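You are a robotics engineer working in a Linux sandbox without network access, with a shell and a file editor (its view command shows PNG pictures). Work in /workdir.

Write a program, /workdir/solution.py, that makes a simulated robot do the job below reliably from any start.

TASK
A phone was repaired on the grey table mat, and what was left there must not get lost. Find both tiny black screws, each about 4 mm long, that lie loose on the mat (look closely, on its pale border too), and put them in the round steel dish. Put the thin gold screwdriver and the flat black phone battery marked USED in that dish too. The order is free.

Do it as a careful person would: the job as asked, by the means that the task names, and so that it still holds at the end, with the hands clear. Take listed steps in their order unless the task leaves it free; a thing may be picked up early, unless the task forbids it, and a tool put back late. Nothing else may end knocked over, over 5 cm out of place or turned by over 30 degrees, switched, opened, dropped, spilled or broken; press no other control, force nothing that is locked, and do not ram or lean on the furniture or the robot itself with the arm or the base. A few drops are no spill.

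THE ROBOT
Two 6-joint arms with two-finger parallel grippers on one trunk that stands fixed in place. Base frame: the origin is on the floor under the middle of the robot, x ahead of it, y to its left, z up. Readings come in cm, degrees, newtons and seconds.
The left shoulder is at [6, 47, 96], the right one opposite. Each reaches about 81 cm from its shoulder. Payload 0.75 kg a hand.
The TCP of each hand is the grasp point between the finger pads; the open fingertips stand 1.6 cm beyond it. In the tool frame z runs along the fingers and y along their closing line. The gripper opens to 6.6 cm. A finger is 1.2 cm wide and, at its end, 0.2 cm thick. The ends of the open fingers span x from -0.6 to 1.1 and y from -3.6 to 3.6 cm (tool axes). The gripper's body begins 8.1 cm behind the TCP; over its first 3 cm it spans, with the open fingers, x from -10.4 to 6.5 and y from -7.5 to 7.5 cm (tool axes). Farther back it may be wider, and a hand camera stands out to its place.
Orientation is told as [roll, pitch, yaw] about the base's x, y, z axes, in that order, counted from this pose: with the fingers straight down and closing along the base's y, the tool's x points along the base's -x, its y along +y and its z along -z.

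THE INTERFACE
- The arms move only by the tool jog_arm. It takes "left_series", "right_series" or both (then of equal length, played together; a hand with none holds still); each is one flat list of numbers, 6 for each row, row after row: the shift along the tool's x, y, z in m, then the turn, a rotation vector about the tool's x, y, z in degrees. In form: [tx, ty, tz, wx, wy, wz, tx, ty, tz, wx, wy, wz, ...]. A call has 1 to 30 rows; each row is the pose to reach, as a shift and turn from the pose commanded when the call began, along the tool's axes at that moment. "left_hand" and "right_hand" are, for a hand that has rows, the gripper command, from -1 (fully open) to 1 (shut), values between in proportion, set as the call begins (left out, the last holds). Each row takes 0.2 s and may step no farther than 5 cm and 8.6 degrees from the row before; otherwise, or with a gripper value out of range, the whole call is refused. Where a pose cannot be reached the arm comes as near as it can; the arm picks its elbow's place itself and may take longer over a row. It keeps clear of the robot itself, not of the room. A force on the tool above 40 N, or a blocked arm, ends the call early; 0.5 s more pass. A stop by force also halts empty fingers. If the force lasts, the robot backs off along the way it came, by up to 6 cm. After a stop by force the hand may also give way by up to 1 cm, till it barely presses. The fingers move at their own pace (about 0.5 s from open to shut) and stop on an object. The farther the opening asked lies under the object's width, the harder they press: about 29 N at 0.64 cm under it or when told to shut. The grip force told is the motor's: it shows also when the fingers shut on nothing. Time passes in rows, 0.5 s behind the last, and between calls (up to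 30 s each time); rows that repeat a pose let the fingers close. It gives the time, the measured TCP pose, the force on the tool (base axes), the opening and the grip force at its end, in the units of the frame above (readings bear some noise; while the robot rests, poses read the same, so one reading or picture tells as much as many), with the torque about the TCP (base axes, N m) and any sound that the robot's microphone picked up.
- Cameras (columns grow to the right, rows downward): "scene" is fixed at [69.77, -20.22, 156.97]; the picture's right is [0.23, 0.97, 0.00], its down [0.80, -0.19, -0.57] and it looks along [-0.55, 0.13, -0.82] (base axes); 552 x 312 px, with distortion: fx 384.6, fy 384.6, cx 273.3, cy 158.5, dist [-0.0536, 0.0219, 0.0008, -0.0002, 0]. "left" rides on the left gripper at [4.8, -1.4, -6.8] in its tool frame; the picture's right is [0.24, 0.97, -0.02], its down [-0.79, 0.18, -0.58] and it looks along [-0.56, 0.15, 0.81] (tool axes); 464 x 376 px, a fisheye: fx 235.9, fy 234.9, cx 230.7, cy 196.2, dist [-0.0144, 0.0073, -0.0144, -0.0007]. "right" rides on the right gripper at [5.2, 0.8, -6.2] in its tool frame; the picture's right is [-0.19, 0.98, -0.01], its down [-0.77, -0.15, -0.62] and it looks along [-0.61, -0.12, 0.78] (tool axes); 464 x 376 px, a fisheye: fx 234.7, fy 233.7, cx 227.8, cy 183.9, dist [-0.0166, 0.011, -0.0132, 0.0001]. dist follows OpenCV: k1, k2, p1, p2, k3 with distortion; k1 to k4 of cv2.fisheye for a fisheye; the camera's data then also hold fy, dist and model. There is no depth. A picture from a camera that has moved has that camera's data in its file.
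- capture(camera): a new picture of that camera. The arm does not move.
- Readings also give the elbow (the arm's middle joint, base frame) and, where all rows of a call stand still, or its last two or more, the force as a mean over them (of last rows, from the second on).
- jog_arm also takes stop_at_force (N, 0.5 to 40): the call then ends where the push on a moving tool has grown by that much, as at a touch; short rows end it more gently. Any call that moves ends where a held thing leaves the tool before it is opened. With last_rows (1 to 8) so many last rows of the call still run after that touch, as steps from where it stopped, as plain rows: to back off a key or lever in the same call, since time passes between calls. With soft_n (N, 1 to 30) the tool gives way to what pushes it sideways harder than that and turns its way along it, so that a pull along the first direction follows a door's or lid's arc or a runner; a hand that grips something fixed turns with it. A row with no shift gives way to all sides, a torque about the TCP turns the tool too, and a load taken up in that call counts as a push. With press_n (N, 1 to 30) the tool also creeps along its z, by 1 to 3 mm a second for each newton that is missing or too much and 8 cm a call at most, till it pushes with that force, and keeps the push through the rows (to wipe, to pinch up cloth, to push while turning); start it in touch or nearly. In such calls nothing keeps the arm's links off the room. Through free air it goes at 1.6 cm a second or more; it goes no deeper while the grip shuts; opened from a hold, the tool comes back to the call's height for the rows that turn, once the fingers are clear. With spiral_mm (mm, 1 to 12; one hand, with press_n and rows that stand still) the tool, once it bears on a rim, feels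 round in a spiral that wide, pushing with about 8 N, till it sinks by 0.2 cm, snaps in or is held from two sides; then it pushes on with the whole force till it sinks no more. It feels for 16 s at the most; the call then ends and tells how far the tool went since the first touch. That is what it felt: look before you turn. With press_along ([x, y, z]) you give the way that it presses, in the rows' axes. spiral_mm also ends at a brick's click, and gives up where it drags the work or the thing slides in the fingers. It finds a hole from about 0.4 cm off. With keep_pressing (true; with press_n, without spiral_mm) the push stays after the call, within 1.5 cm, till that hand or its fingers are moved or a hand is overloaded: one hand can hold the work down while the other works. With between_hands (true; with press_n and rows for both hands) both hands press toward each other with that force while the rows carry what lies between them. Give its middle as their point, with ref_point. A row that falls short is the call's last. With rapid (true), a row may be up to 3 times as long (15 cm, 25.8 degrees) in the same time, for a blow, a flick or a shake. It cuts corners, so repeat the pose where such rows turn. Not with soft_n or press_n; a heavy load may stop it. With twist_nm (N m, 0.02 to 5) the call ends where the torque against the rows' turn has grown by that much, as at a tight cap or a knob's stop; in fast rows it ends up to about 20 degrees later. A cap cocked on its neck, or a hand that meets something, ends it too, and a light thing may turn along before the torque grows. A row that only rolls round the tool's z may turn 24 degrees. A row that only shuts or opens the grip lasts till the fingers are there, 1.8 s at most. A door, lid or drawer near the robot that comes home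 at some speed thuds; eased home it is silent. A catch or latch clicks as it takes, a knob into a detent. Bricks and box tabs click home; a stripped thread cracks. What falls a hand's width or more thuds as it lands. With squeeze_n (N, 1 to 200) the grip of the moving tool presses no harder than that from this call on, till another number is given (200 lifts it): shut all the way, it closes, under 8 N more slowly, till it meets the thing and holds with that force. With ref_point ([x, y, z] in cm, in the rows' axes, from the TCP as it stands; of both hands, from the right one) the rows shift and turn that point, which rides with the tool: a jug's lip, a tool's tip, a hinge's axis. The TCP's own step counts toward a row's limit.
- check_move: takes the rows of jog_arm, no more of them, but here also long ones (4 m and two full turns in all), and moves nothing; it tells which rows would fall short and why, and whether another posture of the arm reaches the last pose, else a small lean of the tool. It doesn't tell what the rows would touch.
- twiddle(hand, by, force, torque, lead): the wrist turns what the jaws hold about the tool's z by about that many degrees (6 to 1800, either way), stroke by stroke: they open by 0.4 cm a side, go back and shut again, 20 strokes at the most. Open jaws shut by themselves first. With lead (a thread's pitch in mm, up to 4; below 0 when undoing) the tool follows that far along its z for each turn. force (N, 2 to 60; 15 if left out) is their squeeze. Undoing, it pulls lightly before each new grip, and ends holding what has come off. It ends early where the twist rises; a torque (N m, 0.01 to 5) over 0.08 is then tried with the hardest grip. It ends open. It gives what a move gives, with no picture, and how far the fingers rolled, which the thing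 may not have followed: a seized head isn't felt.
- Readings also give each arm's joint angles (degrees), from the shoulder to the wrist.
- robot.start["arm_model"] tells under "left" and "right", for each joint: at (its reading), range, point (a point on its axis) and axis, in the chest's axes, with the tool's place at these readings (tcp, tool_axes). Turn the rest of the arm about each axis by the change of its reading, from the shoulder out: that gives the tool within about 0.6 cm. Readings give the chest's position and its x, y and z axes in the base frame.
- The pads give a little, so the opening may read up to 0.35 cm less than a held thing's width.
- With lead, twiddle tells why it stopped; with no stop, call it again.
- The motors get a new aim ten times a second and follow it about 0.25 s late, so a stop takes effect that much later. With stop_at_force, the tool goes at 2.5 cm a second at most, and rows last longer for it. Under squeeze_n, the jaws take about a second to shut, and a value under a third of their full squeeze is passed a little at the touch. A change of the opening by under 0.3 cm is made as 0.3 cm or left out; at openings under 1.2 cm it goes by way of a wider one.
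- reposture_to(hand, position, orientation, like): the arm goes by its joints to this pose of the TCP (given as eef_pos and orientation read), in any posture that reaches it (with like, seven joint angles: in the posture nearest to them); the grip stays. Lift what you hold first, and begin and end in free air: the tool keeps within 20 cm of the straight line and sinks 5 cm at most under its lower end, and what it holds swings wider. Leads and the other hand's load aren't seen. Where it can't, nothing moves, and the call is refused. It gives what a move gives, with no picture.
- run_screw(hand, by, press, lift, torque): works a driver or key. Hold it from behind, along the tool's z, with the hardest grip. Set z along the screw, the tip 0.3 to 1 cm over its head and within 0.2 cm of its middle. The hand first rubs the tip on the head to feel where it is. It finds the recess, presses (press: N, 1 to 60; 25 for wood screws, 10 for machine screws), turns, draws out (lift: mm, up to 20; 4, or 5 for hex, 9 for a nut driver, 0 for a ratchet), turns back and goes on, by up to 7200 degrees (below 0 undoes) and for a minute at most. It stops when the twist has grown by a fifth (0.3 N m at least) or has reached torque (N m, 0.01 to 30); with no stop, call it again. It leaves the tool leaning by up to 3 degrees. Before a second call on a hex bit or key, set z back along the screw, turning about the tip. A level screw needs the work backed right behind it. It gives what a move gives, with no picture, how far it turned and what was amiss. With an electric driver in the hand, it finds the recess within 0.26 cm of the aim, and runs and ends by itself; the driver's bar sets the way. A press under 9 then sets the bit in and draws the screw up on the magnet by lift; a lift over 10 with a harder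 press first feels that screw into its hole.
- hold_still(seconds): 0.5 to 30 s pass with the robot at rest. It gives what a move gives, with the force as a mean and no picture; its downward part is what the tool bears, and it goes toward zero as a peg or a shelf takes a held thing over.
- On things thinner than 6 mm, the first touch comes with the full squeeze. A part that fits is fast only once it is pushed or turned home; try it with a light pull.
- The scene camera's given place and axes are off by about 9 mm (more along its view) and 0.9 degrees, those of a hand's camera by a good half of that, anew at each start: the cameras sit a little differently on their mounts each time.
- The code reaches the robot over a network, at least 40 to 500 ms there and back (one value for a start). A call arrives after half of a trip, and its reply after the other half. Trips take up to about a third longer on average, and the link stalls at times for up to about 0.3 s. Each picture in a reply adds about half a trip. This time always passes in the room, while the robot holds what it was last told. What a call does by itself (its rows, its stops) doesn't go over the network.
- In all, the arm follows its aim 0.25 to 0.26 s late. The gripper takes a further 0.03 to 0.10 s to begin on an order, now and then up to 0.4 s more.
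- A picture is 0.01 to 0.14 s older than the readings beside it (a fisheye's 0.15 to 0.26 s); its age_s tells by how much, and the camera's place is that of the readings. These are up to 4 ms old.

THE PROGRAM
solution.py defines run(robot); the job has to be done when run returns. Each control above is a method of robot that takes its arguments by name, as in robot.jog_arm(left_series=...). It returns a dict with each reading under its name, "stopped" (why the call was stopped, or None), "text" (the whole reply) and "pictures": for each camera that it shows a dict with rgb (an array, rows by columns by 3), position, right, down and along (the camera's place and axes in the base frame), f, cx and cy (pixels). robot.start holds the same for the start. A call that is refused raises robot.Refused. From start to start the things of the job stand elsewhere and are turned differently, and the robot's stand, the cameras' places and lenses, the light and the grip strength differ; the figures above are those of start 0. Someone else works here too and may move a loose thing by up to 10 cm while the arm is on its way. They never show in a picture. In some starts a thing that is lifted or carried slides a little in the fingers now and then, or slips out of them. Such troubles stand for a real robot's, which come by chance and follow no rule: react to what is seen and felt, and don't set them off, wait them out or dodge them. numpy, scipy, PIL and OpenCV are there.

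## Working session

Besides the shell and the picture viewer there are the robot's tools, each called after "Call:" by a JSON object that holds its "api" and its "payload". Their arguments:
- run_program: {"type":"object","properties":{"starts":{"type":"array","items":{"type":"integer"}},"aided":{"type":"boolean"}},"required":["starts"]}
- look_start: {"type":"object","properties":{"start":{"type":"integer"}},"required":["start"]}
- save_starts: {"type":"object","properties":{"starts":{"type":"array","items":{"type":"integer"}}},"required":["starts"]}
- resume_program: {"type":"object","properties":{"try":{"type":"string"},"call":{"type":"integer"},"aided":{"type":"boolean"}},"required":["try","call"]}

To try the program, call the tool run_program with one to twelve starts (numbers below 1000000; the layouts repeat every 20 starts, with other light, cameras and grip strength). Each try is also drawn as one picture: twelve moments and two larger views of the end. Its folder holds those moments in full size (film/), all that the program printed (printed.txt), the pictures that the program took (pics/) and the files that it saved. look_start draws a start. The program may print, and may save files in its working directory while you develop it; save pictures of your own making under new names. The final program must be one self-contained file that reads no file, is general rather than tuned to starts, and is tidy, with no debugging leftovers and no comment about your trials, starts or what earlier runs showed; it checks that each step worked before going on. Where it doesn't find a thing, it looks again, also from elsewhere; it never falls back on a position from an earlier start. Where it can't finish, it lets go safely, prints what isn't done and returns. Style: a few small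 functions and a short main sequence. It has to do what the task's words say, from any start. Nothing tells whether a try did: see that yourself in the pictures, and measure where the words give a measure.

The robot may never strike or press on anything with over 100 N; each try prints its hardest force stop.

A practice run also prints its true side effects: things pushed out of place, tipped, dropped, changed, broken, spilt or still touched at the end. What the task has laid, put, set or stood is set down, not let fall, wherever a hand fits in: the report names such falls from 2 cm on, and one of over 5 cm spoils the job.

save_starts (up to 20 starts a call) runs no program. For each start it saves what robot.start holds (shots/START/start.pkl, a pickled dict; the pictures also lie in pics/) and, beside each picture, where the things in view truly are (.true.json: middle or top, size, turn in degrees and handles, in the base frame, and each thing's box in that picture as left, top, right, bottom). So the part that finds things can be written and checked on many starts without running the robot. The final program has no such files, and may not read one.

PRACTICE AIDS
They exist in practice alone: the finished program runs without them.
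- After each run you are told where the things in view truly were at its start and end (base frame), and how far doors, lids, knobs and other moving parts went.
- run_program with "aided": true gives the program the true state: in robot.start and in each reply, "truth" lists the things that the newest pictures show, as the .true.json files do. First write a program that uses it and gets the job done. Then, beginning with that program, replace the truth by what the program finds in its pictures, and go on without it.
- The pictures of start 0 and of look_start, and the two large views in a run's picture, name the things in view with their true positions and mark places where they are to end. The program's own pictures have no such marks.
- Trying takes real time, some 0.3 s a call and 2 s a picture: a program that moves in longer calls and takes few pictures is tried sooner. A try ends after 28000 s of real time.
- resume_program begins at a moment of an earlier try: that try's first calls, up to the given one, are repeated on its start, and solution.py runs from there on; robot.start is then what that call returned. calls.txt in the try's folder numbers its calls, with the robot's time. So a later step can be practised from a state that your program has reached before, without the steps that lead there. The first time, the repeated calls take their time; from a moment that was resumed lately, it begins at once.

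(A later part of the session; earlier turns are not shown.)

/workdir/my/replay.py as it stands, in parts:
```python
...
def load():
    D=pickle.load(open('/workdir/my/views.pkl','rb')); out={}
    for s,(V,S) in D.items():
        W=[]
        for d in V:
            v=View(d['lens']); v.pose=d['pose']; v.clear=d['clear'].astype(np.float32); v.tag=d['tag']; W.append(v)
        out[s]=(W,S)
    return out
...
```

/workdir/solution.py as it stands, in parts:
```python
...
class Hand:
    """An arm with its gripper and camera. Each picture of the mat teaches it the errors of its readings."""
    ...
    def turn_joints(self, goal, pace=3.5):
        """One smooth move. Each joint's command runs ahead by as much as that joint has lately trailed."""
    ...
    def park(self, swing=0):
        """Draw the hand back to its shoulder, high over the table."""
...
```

View /workdir/runs/008_start6/film.png

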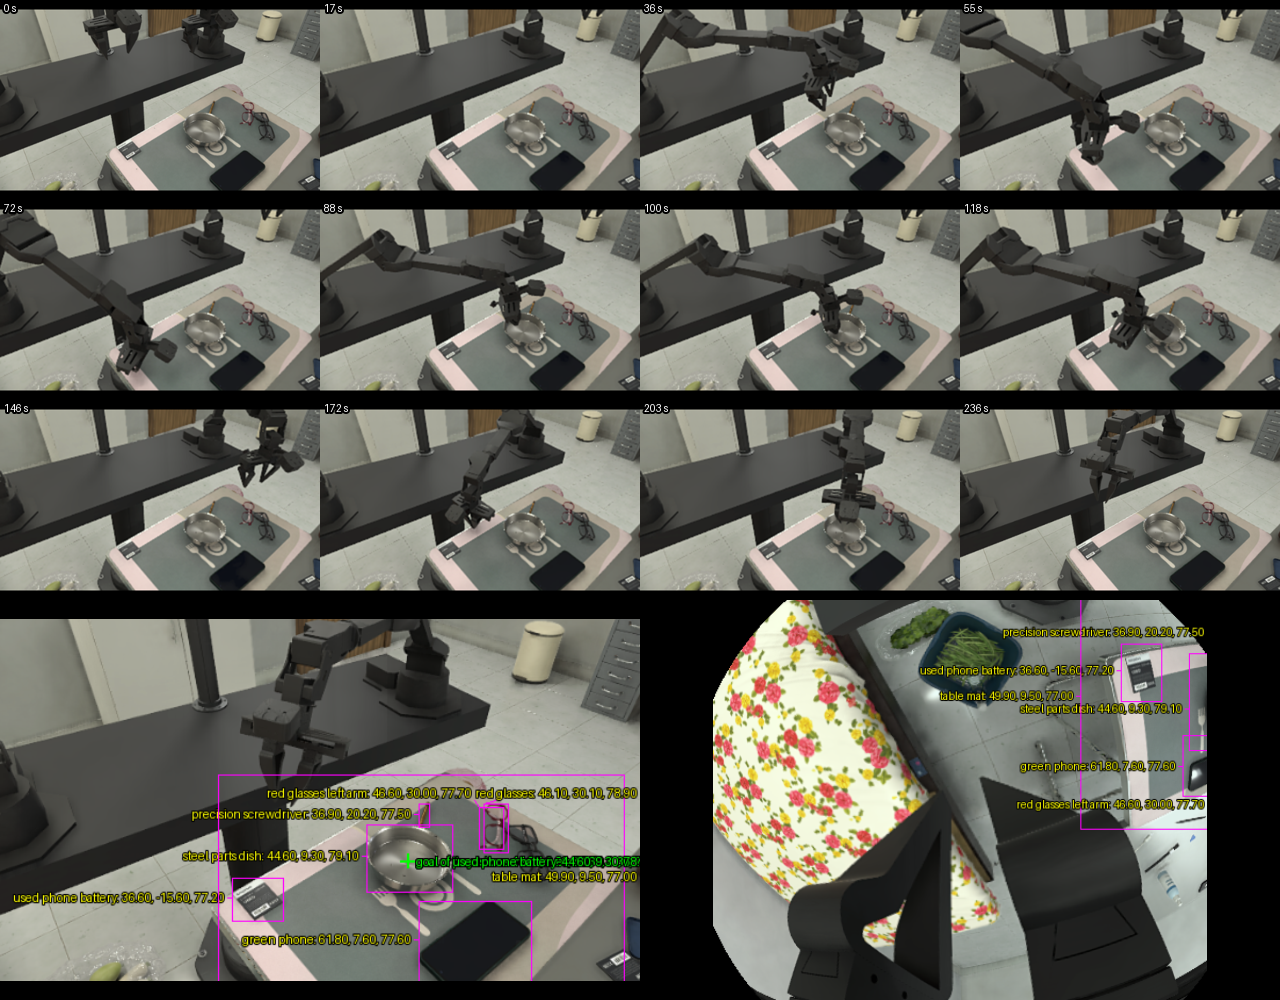

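```bash
cd /workdir && grep -E '^ *(144|149|158)\b' runs/008_start6/calls.txt | cut -c1-420; grep -E '^ *(226)\b' runs/008_start8/calls.txt | cut -c1-300; grep -h -A22 TEXT runs/008_start6/trace.txt | grep 'left_ft\|left_joint' | paste - - ; grep -h -m2 -A22 TEXT runs/008_start8/trace.txt | grep 'right_ft\|right_joint' | paste - -; cd my; python3 - <<'EOF'
import pickle,glob,numpy as np
R=[]
for f in glob.glob('../runs/00[56]_*/log.pkl'):
    for l in pickle.load(open(f,'rb')):
        k=l['side']; R.append((l['r'][k+'_joint angles'][3],np.linalg.norm(l['r'][k+'_ft_force'])))
R=np.array(R)
for a,b in zip((0,22,26,30,35,40,50,60,80),(22,26,30,35,40,50,60,80,100)):
    m=(R[:,0]>=a)&(R[:,0]<b)
    if m.any(): print(a,b,m.sum(),np.percentile(R[m,1],[10,50,90,100]).round(0))
EOF
```

```text
144 207.9 s jog_arm
149 212.9 s jog_arm
158 224.7 s jog_arm
226 309.5 s jog_arm
left_ft_force: [8.1, -13.5, 3.0]	left_joint angles: [63.7, 48.8, 0.0, 36.9, 0.9, 74.0, -17.6]
left_ft_force: [-14.9, 32.8, -8.4]	left_joint angles: [63.7, 46.9, 0.0, 37.8, 0.9, 74.2, -18.3]
left_ft_force: [-17.7, 32.8, -6.7]	left_joint angles: [62.0, 54.1, 0.0, 30.2, 1.5, 74.6, 17.0]
left_ft_force: [-17.3, 32.0, -7.9]	left_joint angles: [61.7, 53.1, 0.0, 30.4, 1.5, 74.8, 16.1]
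left_ft_force: [-16.5, 32.7, -8.3]	left_joint angles: [61.5, 51.3, 0.0, 32.2, 1.4, 74.3, 15.4]
left_ft_force: [-14.8, 28.3, -5.8]	left_joint angles: [61.3, 49.5, 0.0, 34.4, 1.4, 73.6, 15.0]
left_ft_force: [-15.4, 29.3, -7.7]	left_joint angles: [61.2, 48.2, 0.0, 36.6, 1.4, 72.5, 13.7]
right_ft_force: [-14.6, -29.1, -6.8]	right_joint angles: [61.9, 51.1, 0.0, 33.0, 0.1, 71.7, 18.6]
right_ft_force: [-13.2, -28.0, -7.1]	right_joint angles: [63.9, 50.1, 0.0, 34.9, -0.4, 70.2, 18.9]
0 22 4 [10. 15. 21. 24.]
26 30 3 [29. 30. 31. 31.]
30 35 3 [31. 34. 35. 35.]
35 40 3 [31. 32. 34. 34.]
40 50 15 [21. 30. 33. 34.]
50 60 22 [14. 26. 31. 32.]
60 80 225 [ 6. 19. 25. 37.]
80 100 75 [ 6. 18. 21. 23.]
```

```bash
cd /workdir
cat src/[a-c]*.py > solution.py; cat >> solution.py <<'EOF'
def run(robot):
    np.set_printoptions(suppress=True, linewidth=200)
    out=[]
    class Spy:
        start=robot.start; reposture_to=staticmethod(robot.reposture_to)
        def jog_arm(s,**a): s.last=robot.jog_arm(**a); return s.last
    spy=Spy(); H=[Hand(spy,k) for k in('left','right')]
    for h in H: h.park()
    for h in H:
        def q(e,up=0,bend=0): return np.array([0,70-e/2-up,e+bend,0,70-(e/2-20-up+bend),0.])
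        def F(): return round(float(norm(spy.last[h.side+'_ft_force'])))
        def go(j,pace=1.5):
            try: h.turn_joints(j,pace); return F()
            except Trouble: return 'STOP@%d'%h.joints[2]
        line=[]
        for e in (70,55,45,37,30,24):
            a=go(q(e)); b=go(q(e,2,-1)); c=go(q(e,3,2)); lag=(h.aim-h.joints)[1:3].round(1); d=go(q(e,1,3))
            line.append(f'{e}: out {a} up {b} in {c} down {d} {lag}')
        for pace in (3.5,1.5,0.6):
            line.append(f'pace {pace} in {go(q(80),pace)} out {go(q(26),pace)}')
        out.append(h.side+' '+' | '.join(line))
        go(q(26,15)); go(q(26,12,30))
        with suppress(Trouble): h.park()
    open('trace.txt','w').write('\n'.join(out)+'\n')
EOF
```

```text
(no output)
```

Call:
{"api": "run_program", "payload": {"starts": [6,26], "aided": true}}

```text
start 6: the program ran to its end; ended at 160 s after 75 calls; force stops 8, the hardest at 40 N; side effects: none; picture: runs/009_start6/film.png
truly, at the start (base frame, cm): steel parts dish middle [44.6, 9.3, 79.1], turned -87.0 degrees; precision screwdriver middle [36.9, 20.2, 77.5], turned -145.0 degrees; used phone battery middle [36.6, -15.6, 77.2], turned 97.0 degrees; red glasses middle [46.1, 30.1, 78.9], turned -53.0 degrees; table mat middle [49.9, 9.5, 77.0], turned -83.0 degrees; red glasses left arm middle [46.6, 30.0, 77.7], turned to -0.0 degrees (shut 0.0, open 84.0); red glasses right arm middle [46.3, 30.8, 77.5], turned to -0.0 degrees (shut 0.0, open 84.0); black glasses middle [53.5, 29.4, 79.0], turned -39.0 degrees; black glasses left arm middle [54.1, 29.5, 77.7], turned to -0.0 degrees (shut 0.0, open 84.0); black glasses right arm middle [53.6, 30.2, 77.5], turned to -0.0 degrees (shut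 0.0, open 84.0); green phone middle [61.8, 7.6, 77.6], turned -176.0 degrees
truly, at the end (base frame, cm): steel parts dish middle [44.6, 9.3, 79.1], turned -87.0 degrees; precision screwdriver middle [36.9, 20.2, 77.5], turned -145.0 degrees; used phone battery middle [36.6, -15.6, 77.2], turned 97.0 degrees; glasses case lid middle [68.8, 50.4, 80.4], turned to -0.0 degrees (shut 0.0, open 95.0); glasses case middle [68.8, 50.4, 77.9], turned -83.0 degrees; blue phone back cover middle [79.0, 32.6, 77.2], turned -57.0 degrees; black glasses middle [53.5, 29.4, 79.0], turned -39.0 degrees; black glasses right arm middle [53.6, 30.2, 77.5], turned to -0.0 degrees (shut 0.0, open 84.0); black glasses left arm middle [54.1, 29.5, 77.7], turned to -0.0 degrees (shut 0.0, open 84.0); new phone battery middle [76.3, 22.5, 77.0], turned -98.0 degrees; microfibre cloth middle [89.0, 65.7, 77.2], its own corners [[70.7, 80.7, 77.2], [74.1, 48.5, 77.3], [106.3, 51.4, 77.2], [102.8, 83.5, 77.4]], 100% lying open; red glasses middle [46.1, 30.1, 78.9], turned -53.0 degrees; red glasses right arm middle [46.3, 30.8, 77.5], turned to -0.0 degrees (shut 0.0, open 84.0); red glasses left arm middle [46.6, 30.0, 77.7], turned to -0.0 degrees (shut 0.0, open 84.0); magnifying glass middle [103.6, 32.5, 77.8], turned -11.0 degrees; green phone middle [61.8, 7.6, 77.6], turned -176.0 degrees
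truly, parts that move: red glasses left arm turns from 0 (shut) to 84 (open) degrees: -0 at the start, -0 to -0 on the way, -0 at the end; red glasses right arm turns from 0 (shut) to 84 (open) degrees: -0 at the start, -0 to -0 on the way, -0 at the end; black glasses left arm turns from 0 (shut) to 84 (open) degrees: -0 at the start, -0 to -0 on the way, -0 at the end; black glasses right arm turns from 0 (shut) to 84 (open) degrees: -0 at the start, -0 to -0 on the way, -0 at the end; glasses case lid turns from 0 (shut) to 95 (open) degrees: -0 at the start, -0 to -0 on the way, -0 at the end

start 26: the program crashed; ended at 48 s after 23 calls; force stops 1, the hardest at 40 N; side effects: none; picture: runs/009_start26/film.png
truly, at the start (base frame, cm): steel parts dish middle [44.6, 9.3, 79.1], turned -87.0 degrees; precision screwdriver middle [36.9, 20.2, 77.5], turned -145.0 degrees; used phone battery middle [36.6, -15.6, 77.2], turned 97.0 degrees; table mat middle [49.9, 9.5, 77.0], turned -83.0 degrees; red glasses middle [46.1, 30.1, 78.9], turned -53.0 degrees; red glasses left arm middle [46.6, 30.0, 77.7], turned to -0.0 degrees (shut 0.0, open 84.0); red glasses right arm middle [46.2, 30.8, 77.5], turned to -0.0 degrees (shut 0.0, open 84.0); black glasses middle [53.5, 29.4, 79.0], turned -39.0 degrees; black glasses left arm middle [54.1, 29.5, 77.7], turned to -0.0 degrees (shut 0.0, open 84.0); black glasses right arm middle [53.6, 30.2, 77.5], turned to -0.0 degrees (shut 0.0, open 84.0); green phone middle [61.8, 7.6, 77.6], turned -176.0 degrees
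truly, at the end (base frame, cm): steel parts dish middle [44.6, 9.3, 79.1], turned -87.0 degrees; precision screwdriver middle [36.9, 20.2, 77.5], turned -145.0 degrees; used phone battery middle [36.6, -15.6, 77.2], turned 97.0 degrees; glasses case lid middle [68.8, 50.4, 80.4], turned to -0.0 degrees (shut 0.0, open 95.0); glasses case middle [68.8, 50.4, 77.9], turned -83.0 degrees; blue phone back cover middle [79.0, 32.6, 77.2], turned -57.0 degrees; black glasses middle [53.5, 29.4, 79.0], turned -39.0 degrees; black glasses right arm middle [53.6, 30.2, 77.5], turned to -0.0 degrees (shut 0.0, open 84.0); black glasses left arm middle [54.1, 29.5, 77.7], turned to -0.0 degrees (shut 0.0, open 84.0); new phone battery middle [76.3, 22.5, 77.0], turned -98.0 degrees; microfibre cloth middle [89.0, 65.8, 77.2], its own corners [[70.7, 80.7, 77.2], [74.1, 48.5, 77.3], [106.3, 51.4, 77.2], [102.8, 83.5, 77.4]], 100% lying open; red glasses middle [46.1, 30.1, 78.9], turned -53.0 degrees; red glasses right arm middle [46.2, 30.8, 77.5], turned to -0.0 degrees (shut 0.0, open 84.0); red glasses left arm middle [46.6, 30.0, 77.7], turned to -0.0 degrees (shut 0.0, open 84.0); white sim card middle [73.1, 14.3, 76.9], turned -32.0 degrees; magnifying glass middle [103.6, 32.5, 77.8], turned -11.0 degrees
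truly, parts that move: red glasses left arm turns from 0 (shut) to 84 (open) degrees: -0 at the start, -0 to -0 on the way, -0 at the end; red glasses right arm turns from 0 (shut) to 84 (open) degrees: -0 at the start, -0 to -0 on the way, -0 at the end; black glasses left arm turns from 0 (shut) to 84 (open) degrees: -0 at the start, -0 to -0 on the way, -0 at the end; black glasses right arm turns from 0 (shut) to 84 (open) degrees: -0 at the start, -0 to -0 on the way, -0 at the end; glasses case lid turns from 0 (shut) to 95 (open) degrees: -0 at the start, -0 to -0 on the way, -0 at the end
Traceback (most recent call last):
  File "solution.py", line 497, in run
    a=go(q(e)); b=go(q(e,2,-1)); c=go(q(e,3,2)); lag=(h.aim-h.joints)[1:3].round(1); d=go(q(e,1,3))
                  ~~^^^^^^^^^^^
  File "solution.py", line 493, in go
    try: h.turn_joints(j,pace); return F()
         ~~~~~~~~~~~~~^^^^^^^^
  File "solution.py", line 421, in turn_joints
    self.command(path[first:first + 22])
    ~~~~~~~~~~~~^^^^^^^^^^^^^^^^^^^^^^^^
  File "solution.py", line 404, in command
    reply = self.robot.jog_arm(**{f"{self.side}_series": rows.ravel().tolist()}, **options)
  File "solution.py", line 486, in jog_arm
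    def jog_arm(s,**a): s.last=robot.jog_arm(**a); return s.last
                               ~~~~~~~~~~~~~^^^^^
Refused: row 1 steps farther than a row can; nothing moved
```

```bash
cd /workdir && cat runs/009_start6/trace.txt runs/009_start26/trace.txt
```

```text
left 70: out 19 up 11 in 27 down 6 [-2.7 -0. ] | 55: out 31 up 11 in 32 down 7 [-2.9 -0.3] | 45: out 35 up 11 in 39 down 5 [-3.5  0.6] | 37: out 38 up 11 in STOP@38 down 10 [0. 0.] | 30: out 37 up 39 in STOP@27 down 10 [0. 0.] | 24: out 37 up 10 in 18 down 13 [-1.1  3.3] | pace 3.5 in STOP@32 out 35 | pace 1.5 in STOP@28 out 14 | pace 0.6 in STOP@26 out 26
right 70: out 18 up 10 in 24 down 7 [-2.4  0.7] | 55: out 27 up 9 in 29 down 7 [-2.5  0.9] | 45: out 29 up 8 in 34 down 8 [-2.8  1. ] | 37: out 32 up 9 in 38 down 28 [-3.7  2.8] | 30: out 32 up 8 in 38 down 9 [-2.6  0.3] | 24: out 33 up 8 in 35 down 8 [-3.1  1.3] | pace 3.5 in 21 out 32 | pace 1.5 in 22 out 31 | pace 0.6 in 23 out 15cat: runs/009_start26/trace.txt: No such file or directory
```

```bash
cd /workdir && cat build.sh && wc -l src/*.py my/*.py && ls runs | tail -30
```

```text
#!/bin/bash
cd /workdir
cat src/*.py > solution.py
[ "$1" = final ] || cat my/debug.py >> solution.py
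python3 -m pyflakes solution.py 2>/dev/null; python3 -c "import ast;ast.parse(open('/workdir/solution.py').read())"; wc -l solution.py
  126 src/a_geometry.py
  156 src/b_views.py
  198 src/c_hand.py
   96 src/d_things.py
   97 src/e_plan.py
  159 src/f_job.py
   40 my/base.py
   23 my/cam.py
   39 my/debug.py
   51 my/dev.py
   32 my/find0.py
   72 my/fit0.py
   22 my/kin.py
   20 my/lg.py
   46 my/replay.py
   26 my/t1.py
    8 my/t10.py
   15 my/t11.py
   37 my/t12.py
   13 my/t13.py
   13 my/t14.py
   15 my/t15.py
   18 my/t16.py
   24 my/t17.py
   15 my/t18.py
   17 my/t2.py
   19 my/t3.py
   14 my/t4.py
   22 my/t5.py
   14 my/t6.py
   62 my/t7.py
   11 my/t8.py
   11 my/tr.py
 1531 total
002_start1
003_start0
005_start1
005_start12
005_start13
005_start16
005_start2
005_start3
005_start4
005_start5
005_start6
005_start7
005_start8
005_start9
006_start1
006_start13
006_start19
007_start13
008_start14
008_start16
008_start18
008_start3
008_start6
008_start8
009_start26
009_start6
```

```bash
cd /workdir && cat src/a_geometry.py src/b_views.py
```

```text
"""Put two tiny screws, a used battery and a screwdriver from a table mat into a steel dish.

The print on the mat tells where each picture was truly taken, and the outline of the fingers tells
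where they truly stand before their camera. So all work is done in the mat's frame: cm and degrees,
origin in the middle of its top, x across it, y along it, z up. Poses are 4 x 4 matrices.
"""
from collections import namedtuple
from contextlib import suppress
from copy import copy
from itertools import product

import cv2
import numpy as np
from numpy.linalg import inv, norm
from scipy import fft, ndimage
from scipy.spatial.transform import Rotation

TABLE_HEIGHTS = (77.0, 72.0, 82.0)      # first guesses only; the height is measured
MAT, PANEL = (19.5, 29.7), (14.25, 24.7)  # half sizes of the mat and of its grey panel
FULL_OPENING = 6.6


# ---------------------------------------------------------------- geometry

def pose(position=(0, 0, 0), axes=np.eye(3)):
    matrix = np.eye(4)
    matrix[:3, :3], matrix[:3, 3] = axes, position
    return matrix


def turn(axes, degrees):
    return pose(axes=Rotation.from_euler(axes, degrees, degrees=True).as_matrix())


def nudge(change):
    """The pose for six numbers: a shift and a rotation vector."""
    return pose(change[:3], cv2.Rodrigues(np.radians(change[3:]))[0])


def twist(matrix):
    """The six numbers of a pose, as nudge takes them."""
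    return np.r_[matrix[:3, 3], Rotation.from_matrix(matrix[:3, :3]).as_rotvec(degrees=True)]


def lying(place, height=0.0):
    """The pose of something level at (x, y, yaw)."""
    return nudge([place[0], place[1], height, 0, 0, place[2]])


def raised(matrix, height):
    return pose([0, 0, height]) @ matrix


def moved(matrix, points):
    return np.asarray(points) @ matrix[:3, :3].T + matrix[:3, 3]


def edges(corners, step):
    """Short pieces (n x 2 x 3) along a line of corners; seen by a camera, the paler side is on their right."""
    corners = np.asarray(corners, float)
    run = np.r_[0, np.cumsum(norm(np.diff(corners, axis=0), axis=1))]
    at = np.arange(step / 2, run[-1] - 0.02, step)[:, None] + [0, 0.02]
    return np.dstack([np.interp(at, run, column) for column in corners.T])


def oval(x, y, half_x, half_y, z=0.0, step=0.4):
    angle = np.radians(np.arange(0, 361, 2))
    return edges(np.c_[x + half_x * np.cos(angle), y + half_y * np.sin(angle), z + 0 * angle], step)


def oblong(half_x, half_y, radius, z=0.0, step=0.4):
    angle = np.radians(np.arange(0.5, 361))
    rays = np.c_[np.cos(angle), np.sin(angle)]
    return edges(np.c_[np.sign(rays) * [half_x - radius, half_y - radius] + radius * rays, z + 0 * angle], step)


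def beyond(xy, half, radius=0.0):
    """How far points lie outside a rounded oblong about the origin; negative inside."""
    over = np.abs(xy) - np.subtract(half, radius)
    return norm(np.maximum(over, 0), axis=-1) + np.minimum(over.max(axis=-1), 0) - radius


def mat_print():
    """Edges of the mat's print: the grey panel and, on it, a plate, a spoon and a fork's handle."""
    bowl = oval(-2.88, 5.66, 2.16, -1.62)
    handles = [edges([[2.9 + 1.6 * side, y - side * half, 0], [2.9 - 1.6 * side, y - side * half, 0]], 0.4)
               for y, half in ((5.69, 0.6), (-6.96, 0.55)) for side in (1, -1)]
    return np.vstack([oblong(*PANEL, 2.3), oval(1.03, -0.5, 3.66, -3.68), bowl[bowl[:, 0, 0] < -1.2], *handles])


def finger_edges(opening):
    """The outline of both fingers as their camera sees it, in the fingertips' frame."""
    lines = [([[-2.44, 0.53, -5.5], [-0.54, 0.015, -0.15]], 0.25), ([[-0.41, 0, 0], [0.44, 0, 0]], 0.085),
             ([[0.5, 0.25, -0.08], [1.09, 1.505, -3.0]], 0.18)]
    return np.vstack([edges((np.add(ends, [0, opening / 2, 0]) * [1, side, 1])[::-side], step)
                      for ends, step in lines for side in (1, -1)])


def finger_hulls(opening):
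    """Points round each of the two fingers (2 x n x 3), in the fingertips' frame."""
    one = [[x, opening / 2 + y, -up] for up in np.arange(0, 6.1, 0.5)
           for x in (-0.5 - 0.36 * up, 0.5 + 0.2 * up + 0.45 * max(up - 3.5, 0)) for y in (0, 0.22 + 0.43 * up)]
    return np.array([one, np.multiply(one, [1, -1, 1])])


PRINT = mat_print()
DOWN = turn("y", 180)            # fingers straight down
TIPS = pose([0.37, 0, 1.66])     # the middle between the fingers' ends, from the TCP


class Grid:
    """A raster of square cells on a level plane; rows run along x."""

    def __init__(self, low, high, cell):
        self.low, self.cell = np.array(low, float), cell
        self.xy = np.dstack(np.meshgrid(*(np.arange(a, b, cell) for a, b in zip(low, high)), indexing="ij"))
        self.shape = self.xy.shape[:2]

    def points(self, z):
        return np.dstack([self.xy, np.full(self.shape, z)])

    def peak(self, values):
        at = np.unravel_index(np.argmax(values), self.shape)
        return values[at], self.xy[at]


# ---------------------------------------------------------------- pictures

def blurred(image, sigma):
    return cv2.GaussianBlur(image.astype(np.float32), (0, 0), sigma)


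def slopes(image):
    return np.dstack([cv2.Sobel(image, cv2.CV_32F, *order) / 8 for order in ((1, 0), (0, 1))])


def sample(image, pixels, outside=0.0, how=cv2.INTER_LINEAR):
    return cv2.remap(image, pixels.astype(np.float32), None, how, borderValue=(outside,) * 4)


class View:
    """A picture with its lens and the pose of its camera."""

    def __init__(self, picture):
        self.lens = picture
        self.rgb = np.asarray(picture["rgb"], np.float32)
        self.grey = blurred(self.rgb @ [0.5, 0.25, 0.25], 0.8)
        axes = np.c_[picture["right"], picture["down"], picture["along"]]
        self.told = self.pose = pose(picture["position"], Rotation.from_matrix(axes).as_matrix())
        self.clear = np.ones(self.grey.shape, np.float32)    # 0 where the hand or the lens mount hides the room

    def golden(self):
        """The same view, in which gold is pale and all else is dark."""
        view, smooth = copy(self), blurred(self.rgb, 0.8) + 8
        view.grey = 100 * smooth[..., 1] / smooth[..., 2]
        return view

    def image_of(self, points):
        """Pixels of points in the camera's own frame; far outside the picture where the lens doesn't reach."""
        x, y, z = np.moveaxis(points, -1, 0)
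        k, off_axis = self.lens["dist"], np.hypot(x, y) + 1e-9
        angle = np.arctan2(off_axis, z)
        if self.lens["model"] == "fisheye":
            radius, limit = angle * np.polyval([k[3], k[2], k[1], k[0], 1], angle ** 2), 1.4
        else:
            radius, limit = np.tan(angle) * np.polyval([k[4], k[1], k[0], 1], np.tan(angle) ** 2), 0.95
        scale = np.where(angle < limit, radius, 4.0) / off_axis
        return np.stack([self.lens["cx"] + self.lens["f"] * x * scale,
                         self.lens["cy"] + self.lens["fy"] * y * scale], axis=-1)

    def pixels(self, points):
        return self.image_of(moved(inv(self.pose), points))

    def from_above(self, image, grid, z):
        """An image of this view laid onto a grid at height z; NaN where it isn't seen."""
        pixels = self.pixels(grid.points(z))
        flat = sample(image, pixels, np.nan)
        flat[sample(self.clear, pixels) < 0.99] = np.nan
        return flat

    def cover(self, solids, margin):
        """Mask of the pixels that convex solids hide."""
        mask = np.zeros(self.grey.shape, np.uint8)
        for points in solids:
            cv2.fillConvexPoly(mask, cv2.convexHull(np.round(self.pixels(points)).astype(np.int32)), 1)
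        return cv2.dilate(mask, np.ones((2 * margin + 1,) * 2, np.uint8)) > 0


def nearest_edges(view, pieces, reach, sided):
    """Look across each piece (in pixels) for a parallel edge. Gives the normals, the distances and which were found."""
    along = pieces[:, 1] - pieces[:, 0]
    along /= norm(along, axis=1, keepdims=True) + 1e-9
    normal = along[:, ::-1] * [-1, 1]
    offsets = np.arange(-np.ceil(reach) - 1, np.ceil(reach) + 1.1, 0.5)
    pixels = pieces[:, :1] + offsets[:, None] * normal[:, None]
    slope = sample(slopes(view.grey), pixels, how=cv2.INTER_CUBIC)
    across, aslant = np.einsum("nok,nk->no", slope, normal), np.einsum("nok,nk->no", slope, along)
    across = across if sided else np.abs(across)
    contrast = across / (sample(view.grey, pixels) + 20) * (sample(view.clear, pixels) > 0.99)
    before, here, after = across[:, :-2], across[:, 1:-1], across[:, 2:]
    crest = ((contrast > 0.03) & (np.abs(aslant) < 0.35 * across))[:, 1:-1] & (here >= before) & (here > after)
    merit = crest * (np.minimum(contrast, 0.15) * np.exp(-(offsets / reach) ** 2))[:, 1:-1]
    best = np.arange(len(pieces)), merit.argmax(axis=1)
    fine = (before - after)[best] / np.minimum((before - 2 * here + after)[best], -1e-6) / 4
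    return normal, offsets[best[1] + 1] + fine, merit[best] > 0


Fit = namedtuple("Fit", "values covariance matched")


def fit_edges(view, outline, prior, covariance, sided=True, first=None):
    """Refine the values for which outline(values), edges in the camera's frame, lies on the picture's edges."""
    values, firmness = np.array(prior if first is None else first, float), inv(covariance)
    reach = None
    for _ in range(10):
        pieces = view.image_of(outline(values))
        shifts = np.dstack([(view.image_of(outline(values + step)[:, 0]) - pieces[:, 0]) / 0.01
                            for step in 0.01 * np.eye(len(values))])
        inside = sample(view.clear, pieces[:, :1])[:, 0] > 0
        if not inside.any():
            return Fit(np.array(prior, float), covariance, inside)
        if reach is None:
            doubt = np.sqrt(np.einsum("nki,ij,nkj->n", shifts[inside], covariance, shifts[inside]))
            reach = np.clip(1.5 * np.median(doubt), 4, 35)
        normal, gap, found = nearest_edges(view, pieces, reach, sided)
        effect, step = np.einsum("nk,nki->ni", normal, shifts) * inside[:, None], np.zeros(len(values))
        for scale in (reach, reach / 2, reach / 3):
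            weight = found * inside / (scale * (1 + ((gap - effect @ step) / scale) ** 2)) ** 2
            total = effect.T * weight @ effect + firmness
            step = np.linalg.solve(total, effect.T @ (weight * gap) - firmness @ (values - prior))
        values, reach = values + step, max(0.7 * reach, 2)
    return Fit(values, inv(total), found & inside & (np.abs(gap - effect @ step) < 0.8))


def edge_field(view, grid, z, order):
    """Directions of a view's edges on a grid, as complex numbers; order 2 forgets which side is the paler one."""
    flat = view.from_above(np.log(view.grey + 20), grid, z)
    slope = np.nan_to_num(slopes(flat)) @ [1j, 1]
    return np.minimum(np.abs(slope) / 0.1, 1) * np.exp(1j * order * np.angle(slope))


def match_outlines(field, grid, outlines, order):
    """For each outline, a map of how well it agrees with an edge field when centred on each cell."""
    size = [fft.next_fast_len(n + int(np.abs(outlines[0]).max() / grid.cell) + 8) for n in grid.shape]
    spectrum = fft.fft2(ndimage.gaussian_filter(field, 1.0), size)
    for outline in outlines:
        stencil = np.zeros(size, complex)
        normals = np.angle((outline[:, 1, :2] - outline[:, 0, :2]) @ [-1j, 1])
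        np.add.at(stencil, tuple(np.round(outline[:, 0, :2] / grid.cell).astype(int).T), np.exp(1j * order * normals))
        yield fft.ifft2(spectrum * fft.fft2(stencil).conj()).real[:grid.shape[0], :grid.shape[1]] / len(outline)


def guess_mats(views, height):
    """The likeliest poses of the mat (base frame): by each view alone, and by all together."""
    grid, yaws = Grid((-10, -130), (130, 130), 0.7), range(0, 360, 4)
    outlines = [moved(turn("z", yaw), PRINT) for yaw in yaws]
    fields = [edge_field(view, grid, height, 1) for view in views]
    for field in [*fields, ndimage.gaussian_filter(sum(fields), 1.2)]:
        peaks = [(*grid.peak(scores), yaw) for scores, yaw in zip(match_outlines(field, grid, outlines, 1), yaws)]
        for _ in range(3):
            _, xy, yaw = max(peaks, key=lambda peak: peak[0])
            peaks = [(score * (norm(other - xy) > 8), other, angle) for score, other, angle in peaks]
            yield from (lying([*xy, yaw + flip], height) for flip in (0, 180))


def find_mat(views):
    """The mat's pose in the base frame, on which the views agree best, or None."""
    doubt = np.diag([2.0, 2.0, 2.0, 2.0, 2.0, 4.0]) ** 2
    for height in TABLE_HEIGHTS:
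        rated = []
        for guess in guess_mats(views, height):
            fits = [fit_edges(view, lambda x: moved(inv(view.told) @ guess @ nudge(x), PRINT), np.zeros(6), doubt)
                    for view in views]
            support = [max(fit.matched.sum() - 50, 1e-3) for fit in fits]
            change = np.average([fit.values for fit in fits], axis=0, weights=support)
            rated.append((sum(support), guess @ lying(change[[0, 1, 5]], change[2])))
        support, mat = max(rated, key=lambda entry: entry[0])
        if support > 230:
            return mat
    return None
```

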